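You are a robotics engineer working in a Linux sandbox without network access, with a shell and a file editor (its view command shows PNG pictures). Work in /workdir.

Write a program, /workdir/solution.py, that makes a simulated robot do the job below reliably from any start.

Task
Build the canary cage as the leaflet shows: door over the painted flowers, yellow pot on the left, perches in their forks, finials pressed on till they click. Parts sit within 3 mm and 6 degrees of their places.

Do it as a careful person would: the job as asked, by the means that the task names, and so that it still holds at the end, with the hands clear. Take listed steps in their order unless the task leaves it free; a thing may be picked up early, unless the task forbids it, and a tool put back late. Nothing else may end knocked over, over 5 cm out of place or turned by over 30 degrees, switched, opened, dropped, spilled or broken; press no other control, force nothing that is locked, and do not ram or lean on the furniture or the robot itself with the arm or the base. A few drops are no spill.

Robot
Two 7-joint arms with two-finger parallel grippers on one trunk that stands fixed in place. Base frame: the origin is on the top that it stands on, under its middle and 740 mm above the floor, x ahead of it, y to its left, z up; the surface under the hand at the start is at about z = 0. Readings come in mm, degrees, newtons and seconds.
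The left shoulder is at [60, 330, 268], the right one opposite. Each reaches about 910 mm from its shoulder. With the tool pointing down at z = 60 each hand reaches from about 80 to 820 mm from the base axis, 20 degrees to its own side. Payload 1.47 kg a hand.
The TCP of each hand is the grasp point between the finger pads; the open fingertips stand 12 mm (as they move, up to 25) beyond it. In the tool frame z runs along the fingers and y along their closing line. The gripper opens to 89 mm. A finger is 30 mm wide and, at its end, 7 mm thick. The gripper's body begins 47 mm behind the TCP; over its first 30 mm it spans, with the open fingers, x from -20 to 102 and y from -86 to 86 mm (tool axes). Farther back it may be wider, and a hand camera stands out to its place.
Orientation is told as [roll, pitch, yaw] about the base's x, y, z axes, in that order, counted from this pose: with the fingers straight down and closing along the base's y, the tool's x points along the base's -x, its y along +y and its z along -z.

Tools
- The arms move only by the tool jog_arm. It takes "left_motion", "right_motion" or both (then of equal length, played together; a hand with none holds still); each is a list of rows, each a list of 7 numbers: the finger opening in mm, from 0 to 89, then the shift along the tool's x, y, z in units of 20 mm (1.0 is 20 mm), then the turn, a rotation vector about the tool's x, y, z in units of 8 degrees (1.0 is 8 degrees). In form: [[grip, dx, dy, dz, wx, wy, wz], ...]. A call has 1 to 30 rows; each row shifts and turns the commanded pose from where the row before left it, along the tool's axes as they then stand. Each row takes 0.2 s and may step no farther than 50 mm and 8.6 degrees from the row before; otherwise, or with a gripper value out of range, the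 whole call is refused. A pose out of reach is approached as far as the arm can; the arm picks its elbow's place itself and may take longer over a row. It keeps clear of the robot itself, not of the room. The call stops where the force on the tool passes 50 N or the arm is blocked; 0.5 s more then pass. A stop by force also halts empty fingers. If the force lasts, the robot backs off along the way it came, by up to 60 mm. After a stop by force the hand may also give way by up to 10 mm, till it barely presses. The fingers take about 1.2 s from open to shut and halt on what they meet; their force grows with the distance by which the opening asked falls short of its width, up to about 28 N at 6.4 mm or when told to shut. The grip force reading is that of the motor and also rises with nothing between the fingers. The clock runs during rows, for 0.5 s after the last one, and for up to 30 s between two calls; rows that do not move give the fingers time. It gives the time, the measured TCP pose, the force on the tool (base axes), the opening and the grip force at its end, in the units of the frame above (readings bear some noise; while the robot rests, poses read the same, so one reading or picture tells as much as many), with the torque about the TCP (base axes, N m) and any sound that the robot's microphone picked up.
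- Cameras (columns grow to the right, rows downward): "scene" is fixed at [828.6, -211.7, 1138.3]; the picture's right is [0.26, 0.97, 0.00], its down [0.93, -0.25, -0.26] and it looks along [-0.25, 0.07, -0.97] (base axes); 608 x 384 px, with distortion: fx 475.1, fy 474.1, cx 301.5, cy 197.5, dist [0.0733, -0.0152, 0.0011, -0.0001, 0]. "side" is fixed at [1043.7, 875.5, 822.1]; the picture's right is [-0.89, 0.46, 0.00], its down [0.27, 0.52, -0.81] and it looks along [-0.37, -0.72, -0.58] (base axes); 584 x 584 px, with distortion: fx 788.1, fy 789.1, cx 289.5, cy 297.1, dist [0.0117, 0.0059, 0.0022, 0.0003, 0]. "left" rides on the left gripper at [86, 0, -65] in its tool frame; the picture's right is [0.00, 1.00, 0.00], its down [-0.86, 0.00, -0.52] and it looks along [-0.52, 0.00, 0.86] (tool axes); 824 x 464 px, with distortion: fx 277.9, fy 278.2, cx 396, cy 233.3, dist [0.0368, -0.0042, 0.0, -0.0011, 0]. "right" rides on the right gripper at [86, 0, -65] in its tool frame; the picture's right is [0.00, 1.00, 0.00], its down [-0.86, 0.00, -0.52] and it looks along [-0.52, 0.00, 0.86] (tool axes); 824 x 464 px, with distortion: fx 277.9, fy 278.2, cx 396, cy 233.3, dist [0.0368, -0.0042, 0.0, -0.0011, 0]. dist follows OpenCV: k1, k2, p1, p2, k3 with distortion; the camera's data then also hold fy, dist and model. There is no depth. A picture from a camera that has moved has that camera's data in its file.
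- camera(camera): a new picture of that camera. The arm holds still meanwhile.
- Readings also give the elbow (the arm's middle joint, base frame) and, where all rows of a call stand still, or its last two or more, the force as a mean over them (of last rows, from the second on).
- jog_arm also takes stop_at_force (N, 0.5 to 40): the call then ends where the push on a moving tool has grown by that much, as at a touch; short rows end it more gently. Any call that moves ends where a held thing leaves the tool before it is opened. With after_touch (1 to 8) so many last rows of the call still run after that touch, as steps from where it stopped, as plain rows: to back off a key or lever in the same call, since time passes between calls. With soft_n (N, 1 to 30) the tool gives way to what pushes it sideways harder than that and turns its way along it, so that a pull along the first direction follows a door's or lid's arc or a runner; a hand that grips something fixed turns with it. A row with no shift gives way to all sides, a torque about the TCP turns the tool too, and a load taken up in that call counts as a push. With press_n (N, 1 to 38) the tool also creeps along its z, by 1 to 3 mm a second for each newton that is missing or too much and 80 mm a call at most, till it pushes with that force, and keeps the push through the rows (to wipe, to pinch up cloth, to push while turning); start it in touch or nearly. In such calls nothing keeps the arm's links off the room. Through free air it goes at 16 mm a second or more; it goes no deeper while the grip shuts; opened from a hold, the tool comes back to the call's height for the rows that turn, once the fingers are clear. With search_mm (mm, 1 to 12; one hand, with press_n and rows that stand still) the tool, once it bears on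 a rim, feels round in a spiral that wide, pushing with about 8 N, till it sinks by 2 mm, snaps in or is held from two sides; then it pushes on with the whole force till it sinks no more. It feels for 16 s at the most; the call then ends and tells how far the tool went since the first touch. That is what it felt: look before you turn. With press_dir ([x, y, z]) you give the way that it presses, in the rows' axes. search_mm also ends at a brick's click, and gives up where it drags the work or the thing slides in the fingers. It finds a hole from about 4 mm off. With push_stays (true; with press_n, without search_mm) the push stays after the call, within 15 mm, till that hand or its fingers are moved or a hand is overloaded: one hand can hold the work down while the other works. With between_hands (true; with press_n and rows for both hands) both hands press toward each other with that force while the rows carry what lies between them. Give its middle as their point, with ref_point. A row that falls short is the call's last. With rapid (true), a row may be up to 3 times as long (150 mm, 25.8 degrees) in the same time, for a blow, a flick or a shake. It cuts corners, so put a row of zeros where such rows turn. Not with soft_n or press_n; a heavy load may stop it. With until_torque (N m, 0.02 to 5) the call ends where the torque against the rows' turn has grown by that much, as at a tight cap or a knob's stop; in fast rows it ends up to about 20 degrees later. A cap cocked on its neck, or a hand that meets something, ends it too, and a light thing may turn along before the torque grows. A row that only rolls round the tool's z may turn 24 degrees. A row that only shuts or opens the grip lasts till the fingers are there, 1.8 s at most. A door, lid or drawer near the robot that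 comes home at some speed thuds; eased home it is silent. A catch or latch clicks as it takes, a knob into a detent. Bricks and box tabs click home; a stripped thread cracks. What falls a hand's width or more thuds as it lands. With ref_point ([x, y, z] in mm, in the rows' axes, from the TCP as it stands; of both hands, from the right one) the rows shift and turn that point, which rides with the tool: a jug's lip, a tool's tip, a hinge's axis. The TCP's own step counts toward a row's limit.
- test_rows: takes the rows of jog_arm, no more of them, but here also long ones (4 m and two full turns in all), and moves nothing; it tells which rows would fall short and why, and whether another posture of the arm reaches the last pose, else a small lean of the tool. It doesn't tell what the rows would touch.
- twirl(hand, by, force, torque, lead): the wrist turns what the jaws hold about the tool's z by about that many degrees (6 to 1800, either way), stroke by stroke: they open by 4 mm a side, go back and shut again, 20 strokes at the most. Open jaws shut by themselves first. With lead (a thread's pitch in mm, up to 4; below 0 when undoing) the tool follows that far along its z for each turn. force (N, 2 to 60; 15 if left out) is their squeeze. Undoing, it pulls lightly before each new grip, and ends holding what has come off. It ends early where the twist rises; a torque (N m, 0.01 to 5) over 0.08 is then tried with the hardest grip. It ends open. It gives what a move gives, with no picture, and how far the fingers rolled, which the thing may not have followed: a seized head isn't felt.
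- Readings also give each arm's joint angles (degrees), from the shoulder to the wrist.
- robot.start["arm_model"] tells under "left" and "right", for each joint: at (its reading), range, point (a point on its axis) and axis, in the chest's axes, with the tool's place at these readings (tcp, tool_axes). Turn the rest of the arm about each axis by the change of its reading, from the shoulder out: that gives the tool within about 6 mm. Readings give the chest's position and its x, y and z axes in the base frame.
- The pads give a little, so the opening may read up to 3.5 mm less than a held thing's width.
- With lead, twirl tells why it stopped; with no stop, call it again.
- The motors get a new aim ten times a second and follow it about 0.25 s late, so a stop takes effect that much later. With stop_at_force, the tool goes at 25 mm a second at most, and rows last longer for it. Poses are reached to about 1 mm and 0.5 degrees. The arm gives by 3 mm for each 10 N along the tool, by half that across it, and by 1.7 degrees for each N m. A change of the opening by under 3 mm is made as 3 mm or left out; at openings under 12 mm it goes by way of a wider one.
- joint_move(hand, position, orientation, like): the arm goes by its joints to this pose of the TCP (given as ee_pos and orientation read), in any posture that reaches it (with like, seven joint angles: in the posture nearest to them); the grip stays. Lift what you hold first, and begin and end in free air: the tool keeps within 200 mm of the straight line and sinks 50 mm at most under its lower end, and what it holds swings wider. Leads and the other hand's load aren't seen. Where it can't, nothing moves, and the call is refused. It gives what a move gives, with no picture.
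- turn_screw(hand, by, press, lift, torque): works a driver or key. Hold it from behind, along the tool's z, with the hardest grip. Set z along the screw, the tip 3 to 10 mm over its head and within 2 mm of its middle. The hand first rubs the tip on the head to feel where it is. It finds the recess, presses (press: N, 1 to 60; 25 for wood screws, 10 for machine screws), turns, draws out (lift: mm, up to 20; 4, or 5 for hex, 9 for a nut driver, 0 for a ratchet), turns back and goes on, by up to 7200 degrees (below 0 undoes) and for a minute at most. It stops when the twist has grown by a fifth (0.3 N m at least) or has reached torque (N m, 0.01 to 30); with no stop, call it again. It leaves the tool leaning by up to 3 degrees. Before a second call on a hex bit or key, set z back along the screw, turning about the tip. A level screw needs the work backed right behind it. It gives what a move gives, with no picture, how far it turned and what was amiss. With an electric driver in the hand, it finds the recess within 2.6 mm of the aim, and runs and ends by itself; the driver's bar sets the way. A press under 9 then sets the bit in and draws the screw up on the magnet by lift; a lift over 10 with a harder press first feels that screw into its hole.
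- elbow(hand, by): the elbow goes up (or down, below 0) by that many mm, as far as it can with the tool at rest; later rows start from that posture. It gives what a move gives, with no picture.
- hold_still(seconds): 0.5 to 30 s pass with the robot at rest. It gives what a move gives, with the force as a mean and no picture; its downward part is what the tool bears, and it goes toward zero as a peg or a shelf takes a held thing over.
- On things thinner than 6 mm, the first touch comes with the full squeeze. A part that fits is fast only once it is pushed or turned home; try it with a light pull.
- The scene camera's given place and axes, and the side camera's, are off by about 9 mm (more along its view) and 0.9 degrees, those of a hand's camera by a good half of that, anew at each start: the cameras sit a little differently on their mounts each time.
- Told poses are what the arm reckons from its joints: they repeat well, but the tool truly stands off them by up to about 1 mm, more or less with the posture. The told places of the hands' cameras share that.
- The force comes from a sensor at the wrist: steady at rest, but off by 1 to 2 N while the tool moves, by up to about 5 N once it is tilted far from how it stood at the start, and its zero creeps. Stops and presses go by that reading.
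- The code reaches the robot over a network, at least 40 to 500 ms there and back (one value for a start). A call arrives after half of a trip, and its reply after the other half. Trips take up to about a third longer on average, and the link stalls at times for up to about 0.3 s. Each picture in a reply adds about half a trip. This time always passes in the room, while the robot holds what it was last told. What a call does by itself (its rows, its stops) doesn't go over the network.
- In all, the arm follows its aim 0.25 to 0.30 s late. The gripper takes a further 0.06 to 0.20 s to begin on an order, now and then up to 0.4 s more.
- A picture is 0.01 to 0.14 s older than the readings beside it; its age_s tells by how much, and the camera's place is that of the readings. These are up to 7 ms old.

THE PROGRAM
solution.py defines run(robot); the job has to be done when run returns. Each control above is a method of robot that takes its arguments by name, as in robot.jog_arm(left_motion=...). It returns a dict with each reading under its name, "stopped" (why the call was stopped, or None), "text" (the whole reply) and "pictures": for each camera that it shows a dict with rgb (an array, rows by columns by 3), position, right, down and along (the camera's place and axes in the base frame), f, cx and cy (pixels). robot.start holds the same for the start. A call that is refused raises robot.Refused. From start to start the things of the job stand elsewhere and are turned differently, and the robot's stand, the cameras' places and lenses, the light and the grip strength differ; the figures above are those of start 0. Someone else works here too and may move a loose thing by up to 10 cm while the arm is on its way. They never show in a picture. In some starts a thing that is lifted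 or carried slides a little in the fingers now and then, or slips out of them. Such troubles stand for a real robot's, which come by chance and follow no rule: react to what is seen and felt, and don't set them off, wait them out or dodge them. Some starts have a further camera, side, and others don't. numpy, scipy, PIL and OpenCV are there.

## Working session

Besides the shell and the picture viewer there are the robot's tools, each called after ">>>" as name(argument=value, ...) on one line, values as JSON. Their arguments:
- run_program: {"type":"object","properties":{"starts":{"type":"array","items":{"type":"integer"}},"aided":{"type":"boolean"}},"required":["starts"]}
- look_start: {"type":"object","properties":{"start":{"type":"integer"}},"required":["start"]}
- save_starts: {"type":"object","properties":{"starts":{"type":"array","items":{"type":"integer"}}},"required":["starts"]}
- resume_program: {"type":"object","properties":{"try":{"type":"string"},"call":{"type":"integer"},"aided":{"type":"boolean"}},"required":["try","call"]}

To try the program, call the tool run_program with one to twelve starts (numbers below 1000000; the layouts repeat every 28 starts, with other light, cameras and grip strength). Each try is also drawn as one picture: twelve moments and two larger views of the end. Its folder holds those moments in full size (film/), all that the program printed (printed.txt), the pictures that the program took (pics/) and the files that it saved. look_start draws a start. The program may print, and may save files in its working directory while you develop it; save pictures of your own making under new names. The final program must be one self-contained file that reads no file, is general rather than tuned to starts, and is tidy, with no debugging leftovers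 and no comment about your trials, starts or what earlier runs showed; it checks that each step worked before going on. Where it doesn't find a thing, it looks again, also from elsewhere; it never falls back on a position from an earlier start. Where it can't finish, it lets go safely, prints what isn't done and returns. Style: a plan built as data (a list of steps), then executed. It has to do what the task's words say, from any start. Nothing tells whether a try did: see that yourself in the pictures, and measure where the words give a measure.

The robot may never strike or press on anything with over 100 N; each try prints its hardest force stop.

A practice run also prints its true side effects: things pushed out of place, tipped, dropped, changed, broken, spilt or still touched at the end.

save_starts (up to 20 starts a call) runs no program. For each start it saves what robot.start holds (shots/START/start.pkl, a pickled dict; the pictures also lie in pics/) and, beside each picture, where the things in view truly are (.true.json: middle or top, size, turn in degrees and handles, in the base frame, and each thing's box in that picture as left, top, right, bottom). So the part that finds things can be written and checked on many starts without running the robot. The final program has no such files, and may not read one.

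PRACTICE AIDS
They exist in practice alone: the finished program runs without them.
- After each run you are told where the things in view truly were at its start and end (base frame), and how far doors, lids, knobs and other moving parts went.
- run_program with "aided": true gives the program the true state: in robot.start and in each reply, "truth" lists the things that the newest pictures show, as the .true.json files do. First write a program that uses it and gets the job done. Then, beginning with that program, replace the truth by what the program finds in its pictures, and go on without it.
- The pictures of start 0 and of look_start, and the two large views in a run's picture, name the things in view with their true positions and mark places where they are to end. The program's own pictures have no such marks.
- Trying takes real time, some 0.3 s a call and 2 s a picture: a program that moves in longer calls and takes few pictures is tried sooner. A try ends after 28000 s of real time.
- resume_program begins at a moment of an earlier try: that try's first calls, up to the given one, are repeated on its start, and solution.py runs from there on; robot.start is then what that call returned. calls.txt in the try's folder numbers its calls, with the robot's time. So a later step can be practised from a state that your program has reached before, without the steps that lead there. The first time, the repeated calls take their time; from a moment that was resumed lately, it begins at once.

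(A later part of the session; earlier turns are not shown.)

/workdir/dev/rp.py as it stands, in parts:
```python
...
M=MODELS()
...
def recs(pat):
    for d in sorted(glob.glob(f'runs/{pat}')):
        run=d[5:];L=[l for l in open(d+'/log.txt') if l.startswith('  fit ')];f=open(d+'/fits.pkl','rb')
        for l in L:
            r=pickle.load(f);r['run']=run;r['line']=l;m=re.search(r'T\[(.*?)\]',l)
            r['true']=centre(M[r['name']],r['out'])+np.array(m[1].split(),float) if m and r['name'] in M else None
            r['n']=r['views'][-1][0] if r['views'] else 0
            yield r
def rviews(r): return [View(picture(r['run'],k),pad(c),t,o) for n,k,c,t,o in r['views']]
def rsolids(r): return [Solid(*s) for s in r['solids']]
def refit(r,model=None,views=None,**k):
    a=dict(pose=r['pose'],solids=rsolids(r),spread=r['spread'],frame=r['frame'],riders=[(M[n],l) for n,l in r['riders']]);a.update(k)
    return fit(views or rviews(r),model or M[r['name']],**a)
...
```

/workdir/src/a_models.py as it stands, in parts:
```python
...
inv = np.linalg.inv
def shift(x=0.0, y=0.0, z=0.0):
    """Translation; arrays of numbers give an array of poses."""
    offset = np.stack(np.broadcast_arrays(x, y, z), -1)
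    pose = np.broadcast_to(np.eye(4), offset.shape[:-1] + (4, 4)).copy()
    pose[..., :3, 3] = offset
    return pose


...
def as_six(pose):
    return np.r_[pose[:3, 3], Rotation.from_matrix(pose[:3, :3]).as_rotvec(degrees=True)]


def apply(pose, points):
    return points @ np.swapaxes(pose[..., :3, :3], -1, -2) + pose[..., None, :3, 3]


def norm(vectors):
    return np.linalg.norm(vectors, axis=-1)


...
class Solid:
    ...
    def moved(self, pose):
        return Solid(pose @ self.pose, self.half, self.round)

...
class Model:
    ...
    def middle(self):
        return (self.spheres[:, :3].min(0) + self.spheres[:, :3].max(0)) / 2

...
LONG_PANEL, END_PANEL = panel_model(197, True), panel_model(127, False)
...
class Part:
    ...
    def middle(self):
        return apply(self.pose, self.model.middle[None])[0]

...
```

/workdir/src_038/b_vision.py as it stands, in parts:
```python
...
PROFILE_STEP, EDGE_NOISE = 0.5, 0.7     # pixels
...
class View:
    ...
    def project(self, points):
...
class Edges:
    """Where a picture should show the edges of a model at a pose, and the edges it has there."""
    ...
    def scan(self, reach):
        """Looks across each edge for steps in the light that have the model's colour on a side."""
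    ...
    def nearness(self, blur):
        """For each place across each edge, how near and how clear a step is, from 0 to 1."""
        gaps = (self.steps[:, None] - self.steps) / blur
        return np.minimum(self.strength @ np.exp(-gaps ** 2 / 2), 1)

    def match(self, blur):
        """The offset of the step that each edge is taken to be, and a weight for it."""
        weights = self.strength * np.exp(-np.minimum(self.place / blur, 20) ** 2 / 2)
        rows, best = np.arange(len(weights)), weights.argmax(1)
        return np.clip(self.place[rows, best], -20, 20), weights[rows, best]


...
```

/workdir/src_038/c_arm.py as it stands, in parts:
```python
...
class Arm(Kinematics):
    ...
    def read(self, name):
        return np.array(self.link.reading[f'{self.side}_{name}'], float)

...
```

```bash
cd /workdir && cat > dev/t73.py <<'E'
exec(open('/workdir/dev/rp.py').read())
M['door panel']=LONG_PANEL
seen=set()
for r in recs(sys.argv[1]):
    if r['name'] not in('back panel','end') or not r['views'] or r['who'] not in sys.argv[2].split(','): continue
    key=(r['run'],r['n'],r['who'])
    if key in seen: continue
    seen.add(key);v=rviews(r)
    fs=[refit(r,views=v) for _ in range(3)]
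    if max(norm((f.pose-r['out'])[:3,3]) for f in fs)>1.5:
        d=lambda p:np.round(as_six(inv(r['pose']@shift(z=70))@p@shift(z=70)),1).tolist()
        print(r['run'][9:],r['n'],r['who'],r['name'],'old %.2f'%r['sup'],d(r['out']),'\n     ',*['%.2f %s'%(f.support,d(f.pose)) for f in fs])
E
python dev/t73.py '038_start*' look_across,sits_right,look_again
```

```text
101 522 look_across end old 0.52 [-0.5, -0.3, 2.4, -1.0, -0.2, -0.3] 
      0.66 [-0.6, 0.2, 0.5, 0.3, -0.1, -0.3] 0.65 [-0.6, 0.2, 0.5, 0.3, -0.1, -0.3] 0.65 [-0.6, 0.2, 0.5, 0.3, -0.1, -0.2]
101 549 look_again back panel old 0.53 [1.1, 0.9, -0.2, 1.0, -0.9, -0.1] 
      0.53 [2.0, 0.9, -0.1, 1.0, 0.1, -0.1] 0.50 [0.6, 0.5, 0.4, 0.6, -0.4, -0.1] 0.53 [2.0, 1.0, -0.1, 1.0, 0.1, -0.1]
101 582 sits_right back panel old 0.73 [-0.7, 2.1, 0.2, 1.6, -2.1, 0.2] 
      0.73 [-0.5, 2.1, -0.2, 1.7, -2.3, 0.2] 0.68 [-0.5, 0.8, -0.0, 0.5, -2.3, 0.2] 0.73 [-0.5, 2.2, -0.2, 1.7, -2.3, 0.2]
104 579 look_again back panel old 0.56 [-1.1, -1.4, 0.3, -0.8, 0.4, -0.1] 
      0.56 [-0.0, -1.1, 0.3, -0.5, 0.2, -0.2] 0.56 [0.1, -1.0, 0.2, -0.5, 0.2, -0.2] 0.55 [0.1, -1.0, 0.2, -0.5, 0.2, -0.2]
104 733 look_across end old 0.60 [-2.0, -0.8, 3.9, -1.0, 0.9, -0.3] 
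      0.76 [-2.2, 0.0, 2.2, 0.1, 1.1, 0.1] 0.76 [-2.2, 0.0, 2.2, 0.1, 1.1, 0.1] 0.76 [-2.2, 0.0, 2.2, 0.1, 1.1, 0.1]
104 827 sits_right back panel old 0.75 [-1.7, 0.1, 1.4, -0.0, -1.6, -0.0] 
      0.70 [0.8, 0.1, -0.7, -0.0, -0.4, 0.0] 0.70 [0.9, 0.1, -0.7, -0.0, -0.4, 0.0] 0.71 [0.8, 0.1, -0.7, -0.0, -0.4, 0.0]
108 421 look_across end old 0.61 [-0.2, -0.9, 1.7, -0.8, 0.4, 0.4] 
      0.73 [0.8, -0.0, -0.2, 0.0, -0.0, 0.1] 0.73 [0.8, -0.0, -0.2, 0.0, -0.0, 0.1] 0.73 [0.9, -0.0, -0.2, 0.0, -0.0, 0.1]
109 520 look_across end old 0.52 [1.4, -2.3, -6.0, -0.7, -2.4, -0.7] 
      0.66 [3.8, 0.6, -6.5, 0.1, -3.1, 0.4] 0.66 [3.8, 0.6, -6.5, 0.1, -3.1, 0.4] 0.66 [3.8, 0.6, -6.5, 0.2, -3.1, 0.4]
109 590 look_again back panel old 0.60 [0.6, -0.6, 0.5, -0.3, -0.7, -0.1] 
      0.57 [0.1, -0.6, 0.0, -0.3, 0.4, -0.1] 0.61 [0.6, -0.6, 0.5, -0.3, -0.7, -0.1] 0.57 [0.0, -0.5, -0.0, -0.3, 0.5, -0.1]
109 881 look_again back panel old 0.42 [0.8, 0.5, 2.3, -0.8, -0.2, 0.1] 
      0.55 [0.7, -0.3, 0.1, -1.8, 0.0, -0.1] 0.55 [0.8, -0.3, 0.0, -1.8, 0.1, -0.2] 0.55 [0.7, -0.3, 0.0, -1.8, 0.1, -0.2]
109 895 look_again back panel old 0.42 [0.5, 1.0, 3.0, 0.3, -0.2, 0.4] 
      0.58 [0.2, -0.0, 0.6, -0.7, -0.0, 0.3] 0.58 [0.2, 0.0, 0.6, -0.7, -0.0, 0.3] 0.57 [0.4, -0.0, 0.6, -0.8, -0.0, 0.2]
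109 909 look_again back panel old 0.40 [0.4, 0.9, 2.9, 0.4, -0.2, 0.5] 
      0.60 [0.0, 0.1, 0.7, -0.6, -0.1, 0.5] 0.58 [0.3, 0.0, 0.6, -0.6, 0.0, 0.2] 0.58 [0.5, 0.1, 0.6, -0.6, 0.0, 0.1]
109 923 look_again back panel old 0.42 [0.8, 0.3, 2.7, 0.3, -0.2, 0.2] 
      0.58 [0.8, -0.3, 0.6, -0.5, 0.1, 0.0] 0.58 [0.7, -0.3, 0.6, -0.5, 0.0, 0.1] 0.58 [0.8, -0.3, 0.6, -0.5, 0.1, 0.0]
109 941 look_again back panel old 0.40 [0.2, -0.5, 1.6, -0.0, -0.0, -0.4] 
      0.59 [-0.8, 0.0, 0.1, -0.2, -0.1, 0.5] 0.59 [-0.8, 0.0, 0.1, -0.2, -0.1, 0.5] 0.59 [-0.8, 0.0, 0.1, -0.2, -0.1, 0.4]
109 956 look_again back panel old 0.43 [0.4, 1.1, 2.7, 0.4, -0.4, 0.6] 
      0.59 [0.5, 0.0, 0.3, -0.4, 0.0, 0.1] 0.58 [0.5, 0.0, 0.3, -0.4, 0.0, 0.0] 0.59 [0.5, 0.0, 0.3, -0.4, 0.0, 0.0]
109 960 look_again back panel old 0.38 [1.2, 1.1, 1.4, -0.4, -0.3, 0.3] 
      0.53 [-0.1, -1.0, -2.2, -0.9, 0.3, -0.4] 0.53 [-0.1, -1.0, -2.2, -0.9, 0.3, -0.4] 0.52 [-0.1, -1.0, -2.2, -0.9, 0.3, -0.4]
109 975 look_again back panel old 0.43 [0.2, 1.1, 2.7, 0.3, -0.3, 0.7] 
      0.58 [0.2, 0.3, 0.5, -0.5, 0.0, 0.3] 0.57 [0.3, 0.3, 0.5, -0.5, 0.1, 0.2] 0.58 [0.2, 0.3, 0.5, -0.5, 0.0, 0.3]
109 979 look_again back panel old 0.42 [-0.2, 0.0, 0.2, -0.2, -0.4, 0.3] 
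      0.56 [-0.4, -0.9, -2.3, -0.9, 0.2, -0.2] 0.57 [-0.3, -0.9, -2.3, -0.9, 0.2, -0.2] 0.56 [-0.3, -1.0, -2.3, -0.9, 0.2, -0.2]
110 417 sits_right back panel old 0.73 [-0.1, -0.8, 0.7, -0.8, 2.2, 0.0] 
      0.68 [-0.1, 0.7, 0.5, 0.6, 2.1, 0.0] 0.68 [0.0, 0.7, 0.6, 0.6, 2.1, 0.0] 0.73 [-0.1, -0.8, 0.8, -0.8, 2.1, 0.0]
110 457 sits_right end old 0.77 [0.0, -0.6, -0.1, -0.7, 0.1, 0.1] 
      0.67 [0.0, 1.0, -0.1, 0.5, 0.1, 0.1] 0.68 [-0.0, 1.1, -0.1, 0.6, 0.2, 0.0] 0.68 [-0.0, 1.1, -0.1, 0.6, 0.2, 0.0]
110 536 sits_right back panel old 0.68 [-0.8, -0.7, 0.0, -0.5, -2.0, 0.1] 
      0.73 [-0.8, 0.7, -0.0, 0.7, -2.2, 0.1] 0.68 [-0.7, -0.5, -0.1, -0.4, -2.3, 0.1] 0.73 [-0.8, 0.7, -0.1, 0.7, -2.1, 0.1]
91 354 look_again back panel old 0.47 [-1.2, -0.5, 0.1, -0.4, -0.0, -0.0] 
      0.52 [-1.5, -0.6, 0.5, -0.4, 0.9, 0.0] 0.47 [-1.3, -0.6, 0.1, -0.4, 0.0, -0.0] 0.53 [-1.5, -0.6, 0.6, -0.4, 0.9, 0.0]
91 473 look_again back panel old 0.69 [1.6, 2.7, 0.2, -0.1, -0.3, -0.1] 
      0.65 [0.0, 2.6, -0.1, -0.2, -0.1, -0.0] 0.64 [0.0, 2.6, -0.1, -0.2, 0.6, -0.0] 0.64 [0.0, 2.6, -0.1, -0.2, 0.7, -0.0]
95 568 look_across end old 0.59 [0.1, -0.1, 1.2, -0.9, 0.3, -0.6] 
      0.75 [0.1, 0.5, -0.6, 0.2, 0.4, -0.2] 0.75 [0.1, 0.5, -0.6, 0.2, 0.4, -0.2] 0.75 [0.1, 0.5, -0.6, 0.2, 0.4, -0.2]
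95 586 sits_right end old 0.81 [0.0, 0.1, -0.1, 0.6, 0.0, 0.1] 
      0.82 [0.0, 0.1, -0.2, 0.6, 0.0, 0.1] 0.79 [-0.5, -1.5, -0.2, -0.8, -0.4, 0.1] 0.82 [0.0, 0.1, -0.2, 0.6, 0.0, 0.1]
95 606 look_across end old 0.53 [0.2, 0.1, 1.2, -0.3, 0.9, -0.4] 
      0.63 [0.3, -0.9, 0.2, -0.4, 0.6, 0.4] 0.63 [0.3, -0.9, 0.2, -0.4, 0.6, 0.4] 0.63 [0.3, -0.9, 0.2, -0.4, 0.6, 0.4]
95 624 sits_right end old 0.77 [-0.2, -1.1, -0.2, -0.5, -0.2, 0.0] 
      0.78 [-0.1, -0.5, -0.1, -0.0, -0.1, 0.0] 0.79 [-0.0, -2.2, -0.2, -1.5, 0.0, 0.0] 0.79 [-0.0, -2.1, -0.2, -1.5, 0.0, 0.0]
98 413 look_again back panel old 0.70 [0.5, -2.3, -0.1, -0.2, 0.0, -0.3] 
      0.71 [0.7, -2.3, -0.2, -0.2, -0.1, -0.3] 0.72 [1.3, -2.3, 0.3, -0.2, -0.6, -0.3] 0.71 [0.7, -2.3, -0.2, -0.2, -0.1, -0.3]
98 418 look_again back panel old 0.62 [-0.2, 1.0, 0.7, 0.7, -0.1, 0.1] 
      0.64 [-1.0, 1.1, -0.5, 0.8, 0.6, 0.0] 0.62 [-0.4, 1.0, 0.8, 0.7, 0.0, 0.0] 0.62 [-0.4, 1.0, 0.8, 0.7, 0.0, 0.0]
98 468 look_across end old 0.55 [-1.0, -0.9, 1.0, -0.6, 0.1, 0.2] 
      0.65 [-0.6, -0.3, -0.4, -0.3, 0.2, -0.0] 0.65 [-0.6, -0.4, -0.4, -0.3, 0.2, -0.0] 0.65 [-0.6, -0.4, -0.4, -0.3, 0.2, -0.0]
98 507 look_across end old 0.59 [-1.8, -2.1, 2.6, -1.2, 0.6, 0.6] 
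      0.68 [-0.9, -0.8, 0.4, -0.1, 0.2, 0.1] 0.68 [-0.9, -0.9, 0.4, -0.1, 0.1, 0.1] 0.68 [-0.9, -0.9, 0.4, -0.1, 0.1, 0.1]
98 536 look_again back panel old 0.60 [0.1, -1.3, 0.0, -0.7, -0.1, 0.3] 
      0.58 [-1.2, -0.5, 0.5, -0.1, 0.8, 0.2] 0.59 [-0.0, -1.3, 0.2, -0.8, 0.0, 0.2] 0.57 [-1.0, -1.2, 0.7, -0.7, 0.7, 0.3]
```

```bash
cd /workdir && cat > dev/t74.py <<'E'
import re,glob,collections,numpy as np
res=collections.defaultdict(list)
for f in glob.glob('/workdir/runs/03[48]_*/log.txt')+glob.glob('/workdir/runs/028_*/log.txt'):
    for l in open(f):
        m=re.match(r'  fit (\S+?)<(\S+) (.*?) pics\[(.*?)\] sup (\S+) n(\d+)',l)
        if m and m[1] not in('measure_load2','measure_load8') and m[4]: res[m[1],m[3]].append((float(m[5]),int(m[6]),f.split('/')[-2][:3]+f.split('start')[1].split('/')[0].rjust(4),m[4].split()[-1]))
for k in sorted(res):
    v=res[k];a=np.array([x[0] for x in v])
    print('%-16s %-11s n%4d'%(*k,len(v)),np.round(np.percentile(a,[1,5,20,50,90]),2),'below .42: %d, .42-.47: %d'%((a<.42).sum(),((a>=.42)&(a<.47)).sum()))
E
python dev/t74.py
```

```text
check_racks      back panel  n 102 [0.36 0.47 0.53 0.61 0.64] below .42: 2, .42-.47: 3
check_racks      end         n  48 [0.52 0.58 0.61 0.65 0.72] below .42: 0, .42-.47: 0
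check_racks      perch       n   9 [0.   0.   0.   0.3  0.55] below .42: 5, .42-.47: 0
find_again       base        n  60 [0.09 0.12 0.22 0.78 0.93] below .42: 17, .42-.47: 4
find_again       board       n  12 [0.08 0.09 0.25 0.5  0.62] below .42: 4, .42-.47: 2
find_big_things  base        n  36 [0.54 0.7  0.79 0.88 0.92] below .42: 0, .42-.47: 0
find_big_things  board       n  36 [0.39 0.42 0.47 0.51 0.56] below .42: 2, .42-.47: 4
find_big_things  roof        n  36 [0.42 0.45 0.59 0.81 0.94] below .42: 0, .42-.47: 3
find_front       base        n  35 [0.85 0.87 0.89 0.9  0.92] below .42: 0, .42-.47: 0
find_leaflet     leaflet     n 144 [0.14 0.17 0.2  0.28 0.67] below .42: 109, .42-.47: 5
find_mat         mat         n 306 [0.08 0.21 0.36 0.59 0.82] below .42: 82, .42-.47: 20
inspect          mat         n 262 [0.   0.   0.54 0.83 0.95] below .42: 45, .42-.47: 2
look_across      back panel  n 375 [0.17 0.2  0.46 0.53 0.6 ] below .42: 48, .42-.47: 31
look_across      base        n 175 [0.44 0.51 0.63 0.7  0.76] below .42: 1, .42-.47: 6
look_across      end         n 240 [0.45 0.49 0.53 0.58 0.63] below .42: 1, .42-.47: 5
look_again       back panel  n 177 [0.4  0.42 0.45 0.59 0.69] below .42: 9, .42-.47: 28
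look_again       base        n  14 [0.83 0.84 0.86 0.88 0.89] below .42: 0, .42-.47: 0
look_again       blue pot    n 102 [0.44 0.54 0.62 0.68 0.82] below .42: 1, .42-.47: 2
look_again       end         n 168 [0.47 0.51 0.6  0.66 0.76] below .42: 1, .42-.47: 1
look_again       finial      n 348 [0.35 0.49 0.61 0.69 0.79] below .42: 7, .42-.47: 7
look_again       perch       n 126 [0.46 0.58 0.61 0.67 0.76] below .42: 1, .42-.47: 1
look_again       post        n 259 [0.52 0.57 0.63 0.69 0.77] below .42: 1, .42-.47: 0
look_again       roof        n  55 [0.56 0.87 0.88 0.89 0.95] below .42: 1, .42-.47: 0
look_again       tray        n  80 [0.23 0.57 0.62 0.66 0.72] below .42: 2, .42-.47: 0
look_again       yellow pot  n  68 [0.03 0.58 0.62 0.68 0.8 ] below .42: 2, .42-.47: 0
measure_cage     base        n1376 [0.   0.51 0.61 0.71 0.85] below .42: 35, .42-.47: 13
measure_load1    back panel  n 170 [0.31 0.37 0.48 0.57 0.69] below .42: 13, .42-.47: 15
measure_load1    blue pot    n  76 [0.41 0.53 0.6  0.67 0.85] below .42: 1, .42-.47: 1
measure_load1    end         n 115 [0.39 0.42 0.5  0.6  0.77] below .42: 5, .42-.47: 13
measure_load1    finial      n 271 [0.28 0.4  0.48 0.56 0.67] below .42: 22, .42-.47: 22
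measure_load1    foot        n  94 [0.3  0.37 0.5  0.76 0.9 ] below .42: 9, .42-.47: 6
measure_load1    perch       n 119 [0.31 0.43 0.58 0.63 0.78] below .42: 6, .42-.47: 4
measure_load1    post        n 265 [0.54 0.64 0.69 0.73 0.8 ] below .42: 0, .42-.47: 0
measure_load1    roof        n  57 [0.82 0.85 0.89 0.9  0.93] below .42: 0, .42-.47: 0
measure_load1    tray        n 150 [0.51 0.54 0.58 0.63 0.68] below .42: 0, .42-.47: 0
measure_load1    yellow pot  n  67 [0.57 0.58 0.62 0.69 0.78] below .42: 0, .42-.47: 0
sits_right       back panel  n  64 [0.46 0.54 0.62 0.72 0.77] below .42: 0, .42-.47: 2
sits_right       blue pot    n  33 [0.57 0.72 0.79 0.89 0.95] below .42: 0, .42-.47: 0
sits_right       end         n  61 [0.5  0.54 0.68 0.75 0.81] below .42: 0, .42-.47: 0
sits_right       finial      n 101 [0.43 0.49 0.65 0.78 0.85] below .42: 0, .42-.47: 4
sits_right       perch       n  63 [0.11 0.2  0.72 0.79 0.86] below .42: 4, .42-.47: 0
sits_right       post        n 130 [0.65 0.67 0.73 0.77 0.81] below .42: 0, .42-.47: 0
sits_right       roof        n  27 [0.81 0.81 0.83 0.84 0.86] below .42: 0, .42-.47: 0
sits_right       tray        n  35 [0.64 0.67 0.71 0.75 0.8 ] below .42: 0, .42-.47: 0
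sits_right       yellow pot  n  33 [0.72 0.73 0.76 0.82 0.92] below .42: 0, .42-.47: 0
survey           board       n  35 [0.38 0.5  0.54 0.55 0.57] below .42: 1, .42-.47: 0
survey           mat         n  63 [0.44 0.48 0.59 0.68 0.91] below .42: 0, .42-.47: 3
```

```bash
cd /workdir && grep -H "fit sits_right.* perch" runs/0{28,34,38}_*/log.txt | awk '{for(i=1;i<=NF;i++) if($i=="sup" && $(i+1)<0.45) print}' | cut -c1-200; grep -H "fit measure_cage" runs/0{34,38}_*/log.txt | awk '{for(i=1;i<=NF;i++) if($i=="sup" && $(i+1)<0.47 && $(i+1)>0) print}' | cut -c1-170; cat > dev/t75.py <<'E'
exec(open('/workdir/dev/rp.py').read())
M['door panel']=LONG_PANEL
import collections
name=sys.argv[2];who=sys.argv[3].split(',');m=M[name]
# audit of each edge group: support as it is, and the best of small shifts in the model's axes
acc=collections.defaultdict(lambda:np.zeros((3,13,2)));seen=set();ds=np.arange(-3,3.1,.5)
R=[r for r in recs(sys.argv[1]) if r['name']==name and r['who'] in who and r['views'] and r['sup']>.45]
for r in R[::max(1,len(R)//int(sys.argv[4]))]:
    v=rviews(r)[0];S=rsolids(r)+[s.moved(r['out']@l) for n,l in r['riders'] for s in M[n].opaque or M[n].solids]
    for i,e in enumerate(m.edges):
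        mm=copy.copy(m);mm.edges=[e];mm.profile=()
        E=Edges(v,mm,r['out'],S)
        if len(E.points)<2: continue
        E.scan(12);near=E.nearness(.6)
        for ax in range(3):
            sg=np.sign(E.points[:,ax]-(m.middle[ax] if ax<2 else -1e3))
            for k,d in enumerate(ds):
                P=E.points.copy();P[:,ax]+=d*sg
                o=np.sum((v.project(apply(r['out'],P))-E.pixels)*E.across,-1)
                idx=np.clip(np.rint((o-E.steps[0])/PROFILE_STEP).astype(int),0,len(E.steps)-1)
                acc[i][ax,k]+=near[np.arange(len(idx)),idx].sum(),len(idx)
for i in sorted(acc):
    a=acc[i];s=a[...,0]/a[...,1];e=m.edges[i][:,:3]
    print(i,e.min(0).round(),e.max(0).round(),'n%d sup %.2f'%(a[0,6,1],s[0,6]),*['%s%+.1f:%.2f'%('xyz'[ax],ds[s[ax].argmax()],s[ax].max()) for ax in range(3) if s[ax].max()>s[0,6]+.08])
E
for a in "base measure_cage,find_front 60" "board survey 12" "post look_again,sits_right 50" "tray look_again,sits_right 30" "roof look_again,sits_right 20"; do set -- $a; echo == $1; python dev/t75.py '038_start*' $1 $2 $3; done
```

```text
runs/028_start43/log.txt:  fit sits_right<g perch pics[880] sup 0.13 n40 d[-2.5 -0.2  0.8  0.4  0.2 -2.2] -> (466.7 -172.7 110.3|16.0|[-0.31, 0.95, 0.01]) 0.1s 
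runs/028_start43/log.txt:  fit sits_right<g perch pics[887, 891] sup 0.07 n85 d[ 2.5  0.8  0.   0.4  0.1 -2. ] -> (470.4 -170.9 109.4|17.2|[-0.31, 0.95, 0.0]) 0.2s 
runs/028_start43/log.txt:  fit sits_right<g perch pics[930] sup 0.15 n37 d[ 0.7  1.2  0.7  1.1  0.4 -0.5] -> (469.9 -171.3 110.5|13.3|[-0.34, 0.94, 0.02]) 0.1s 
runs/028_start43/log.txt:  fit sits_right<g perch pics[937, 941] sup 0.13 n85 d[ 4.7  1.8 -0.  -0.3 -0.1 -1.3] -> (473.2 -170.5 109.9|21.4|[-0.32, 0.95, -0.01]) 0.1s 
runs/034_start58/log.txt:  fit measure_cage<aim base pics[856] sup 0.46 n446 d[ 0.3  0.3  1.1 -0.1 -0.3 -0. ] -> (527.9 -170.2 1.1|-174.2|[-0.01, 0.0, 1.0]) 0.4s 
runs/034_start58/log.txt:  fit measure_cage<aim base pics[893] sup 0.46 n442 d[ 0.3 -0.1  0.6 -0.1 -0.3 -0. ] -> (528.2 -170.3 0.6|-174.3|[-0.01, 0.0, 1.0]) 0.4s 
runs/034_start72/log.txt:  fit measure_cage<aim base pics[132] sup 0.41 n87 d[-0.2 -0.5 -0.6  0.1 -0.1  0.1] -> (620.8 -185.0 -0.6|-11.1|[-0.0, -0.0, 1.0]) 0.1s 
runs/034_start72/log.txt:  fit measure_cage<aim base pics[170] sup 0.40 n86 d[ 0.  -0.4 -0.1  0.1 -0.1  0.1] -> (620.9 -185.0 -0.1|-11.1|[-0.0, -0.0, 1.0]) 0.1s 
runs/034_start72/log.txt:  fit measure_cage<g base pics[905] sup 0.45 n334 d[ 1.6 -0.3  0.5 -0.4 -0.1  0. ] -> (620.0 -183.8 0.5|-11.1|[-0.0, 0.01, 1.0]) 0.3s 
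runs/034_start72/log.txt:  fit measure_cage<g base pics[908, 912] sup 0.36 n656 d[-0.7 -0.1  1.  -0.   0.1  0.4] -> (619.3 -183.9 1.0|-10.7|[0.0, 0.0, 1.0]) 0.5s 
runs/034_start72/log.txt:  fit measure_cage<aim base pics[946] sup 0.44 n436 d[-1.4  0.7  0.3 -0.4  0.1  0.2] -> (619.4 -184.0 0.3|-11.1|[0.0, 0.01, 1.0]) 0.3s 
runs/034_start72/log.txt:  fit measure_cage<aim base pics[949] sup 0.43 n478 d[ 0.2  0.4  0.7 -0.3  0.1 -0. ] -> (619.5 -183.7 0.7|-11.1|[0.0, 0.01, 1.0]) 0.3s 
runs/034_start72/log.txt:  fit measure_cage<g base pics[958] sup 0.46 n353 d[-0.1  0.2  1.1 -0.4  0.1  0. ] -> (619.5 -183.6 1.1|-11.1|[0.0, 0.01, 1.0]) 0.3s 
runs/034_start72/log.txt:  fit measure_cage<g base pics[988] sup 0.46 n358 d[-0.3  0.3  1.4 -0.2  0.2  0.1] -> (618.7 -182.8 1.4|-11.2|[0.0, 0.0, 1.0]) 0.3s 
runs/038_start84/log.txt:  fit measure_cage<g base pics[662] sup 0.45 n369 d[-0.2 -0.4  0.3  0.   0.   0.1] -> (564.5 -170.3 0.3|4.6|[0.0, -0.0, 1.0]) 0.3s 
runs/038_start84/log.txt:  fit measure_cage<aim base pics[900] sup 0.45 n440 d[ 1.1  0.1  0.5  0.2 -0.   0. ] -> (564.7 -169.2 0.5|4.4|[-0.0, -0.0, 1.0]) 0.4s 
runs/038_start84/log.txt:  fit measure_cage<aim base pics[913] sup 0.45 n451 d[-0.3  0.1  0.5  0.3 -0.  -0.1] -> (564.4 -169.1 0.5|4.3|[-0.0, -0.0, 1.0]) 0.4s 
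runs/038_start98/log.txt:  fit measure_cage<g base pics[628] sup 0.43 n302 d[-0.1  0.2  0.7 -0.1 -0.  -0. ] -> (540.9 -167.1 0.7|16.6|[-0.0, 0.0, 1.0]) 0.3s 
== base
0 [-125.  -90.   34.] [125.  90.  34.] n4054 sup 0.73
1 [-86. -51.  34.] [86. 51. 34.] n1180 sup 0.52
2 [-125.  -90.    0.] [125.  90.   0.] n317 sup 0.43 z+3.0:0.52
3 [-116.  -80.   34.] [-94. -60.  34.] n426 sup 0.65
4 [ 94. -80.  34.] [116. -60.  34.] n445 sup 0.73
5 [94. 60. 34.] [116.  80.  34.] n451 sup 0.73
6 [-116.   60.   34.] [-94.  80.  34.] n431 sup 0.76
== board
0 [-170. -150.   14.] [170. 150.  14.] n950 sup 0.46 z-1.5:0.60
1 [-158.  100.   34.] [ 43. 136.  34.] n181 sup 0.31 y-1.5:0.63 z-3.0:0.62
2 [-160.  -74.   28.] [-136.   64.   28.] n102 sup 0.43
3 [-112.  -74.   28.] [-88.  64.  28.] n147 sup 0.50 x-0.5:0.60 z-0.5:0.60
4 [ -62. -144.   28.] [-38.  64.  28.] n178 sup 0.44 x+1.0:0.56 z+1.0:0.53
5 [  -6. -144.   28.] [16. 64. 28.] n418 sup 0.45 x-0.5:0.59
== post
0 [-10. -10. 165.] [ 10.  10. 165.] n1896 sup 0.60
2 [-10. -10.  10.] [ 10.  10. 157.] n2194 sup 0.71
3 [  5.  -2. 165.] [  5.   2. 165.] n162 sup 0.83
4 [  7.  -4. 165.] [  9.  -4. 165.] n186 sup 0.86
5 [  7.   4. 165.] [  9.   4. 165.] n186 sup 0.77
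6 [10. -4. 42.] [ 10.  -4. 151.] n261 sup 0.85
7 [10.  4. 42.] [ 10.   4. 151.] n261 sup 0.75
8 [ -2.   5. 165.] [  2.   5. 165.] n120 sup 0.91
9 [ -4.   7. 165.] [ -4.   9. 165.] n186 sup 0.77
10 [  4.   7. 165.] [  4.   9. 165.] n177 sup 0.83
11 [-4. 10. 42.] [ -4.  10. 151.] n9 sup 0.50 x+2.5:0.69 y+0.5:0.63
12 [ 4. 10. 42.] [  4.  10. 151.] n27 sup 0.47 x+3.0:0.71 y+0.5:0.84
== tray
0 [-85. -50.  18.] [85. 50. 18.] n2199 sup 0.61
1 [-84. -48.   4.] [84. 48.  4.] n1431 sup 0.68
2 [-74. -19.  12.] [-36.  19.  12.] n669 sup 0.70
3 [-76. -22.  12.] [-34.  22.  12.] n668 sup 0.79
4 [ 36. -19.  12.] [74. 19. 12.] n681 sup 0.69
5 [ 34. -22.  12.] [76. 22. 12.] n681 sup 0.82
== roof
0 [-122.  -87.    7.] [122.  87.   7.] n1624 sup 0.93
1 [-90. -65.   7.] [90. 65.  7.] n1377 sup 0.83
2 [-109.  -74.    7.] [-101.  -66.    7.] n92 sup 0.77
3 [101. -74.   7.] [109. -66.   7.] n88 sup 0.73
4 [101.  66.   7.] [109.  74.   7.] n86 sup 0.74
5 [-109.   66.    7.] [-101.   74.    7.] n90 sup 0.81
```

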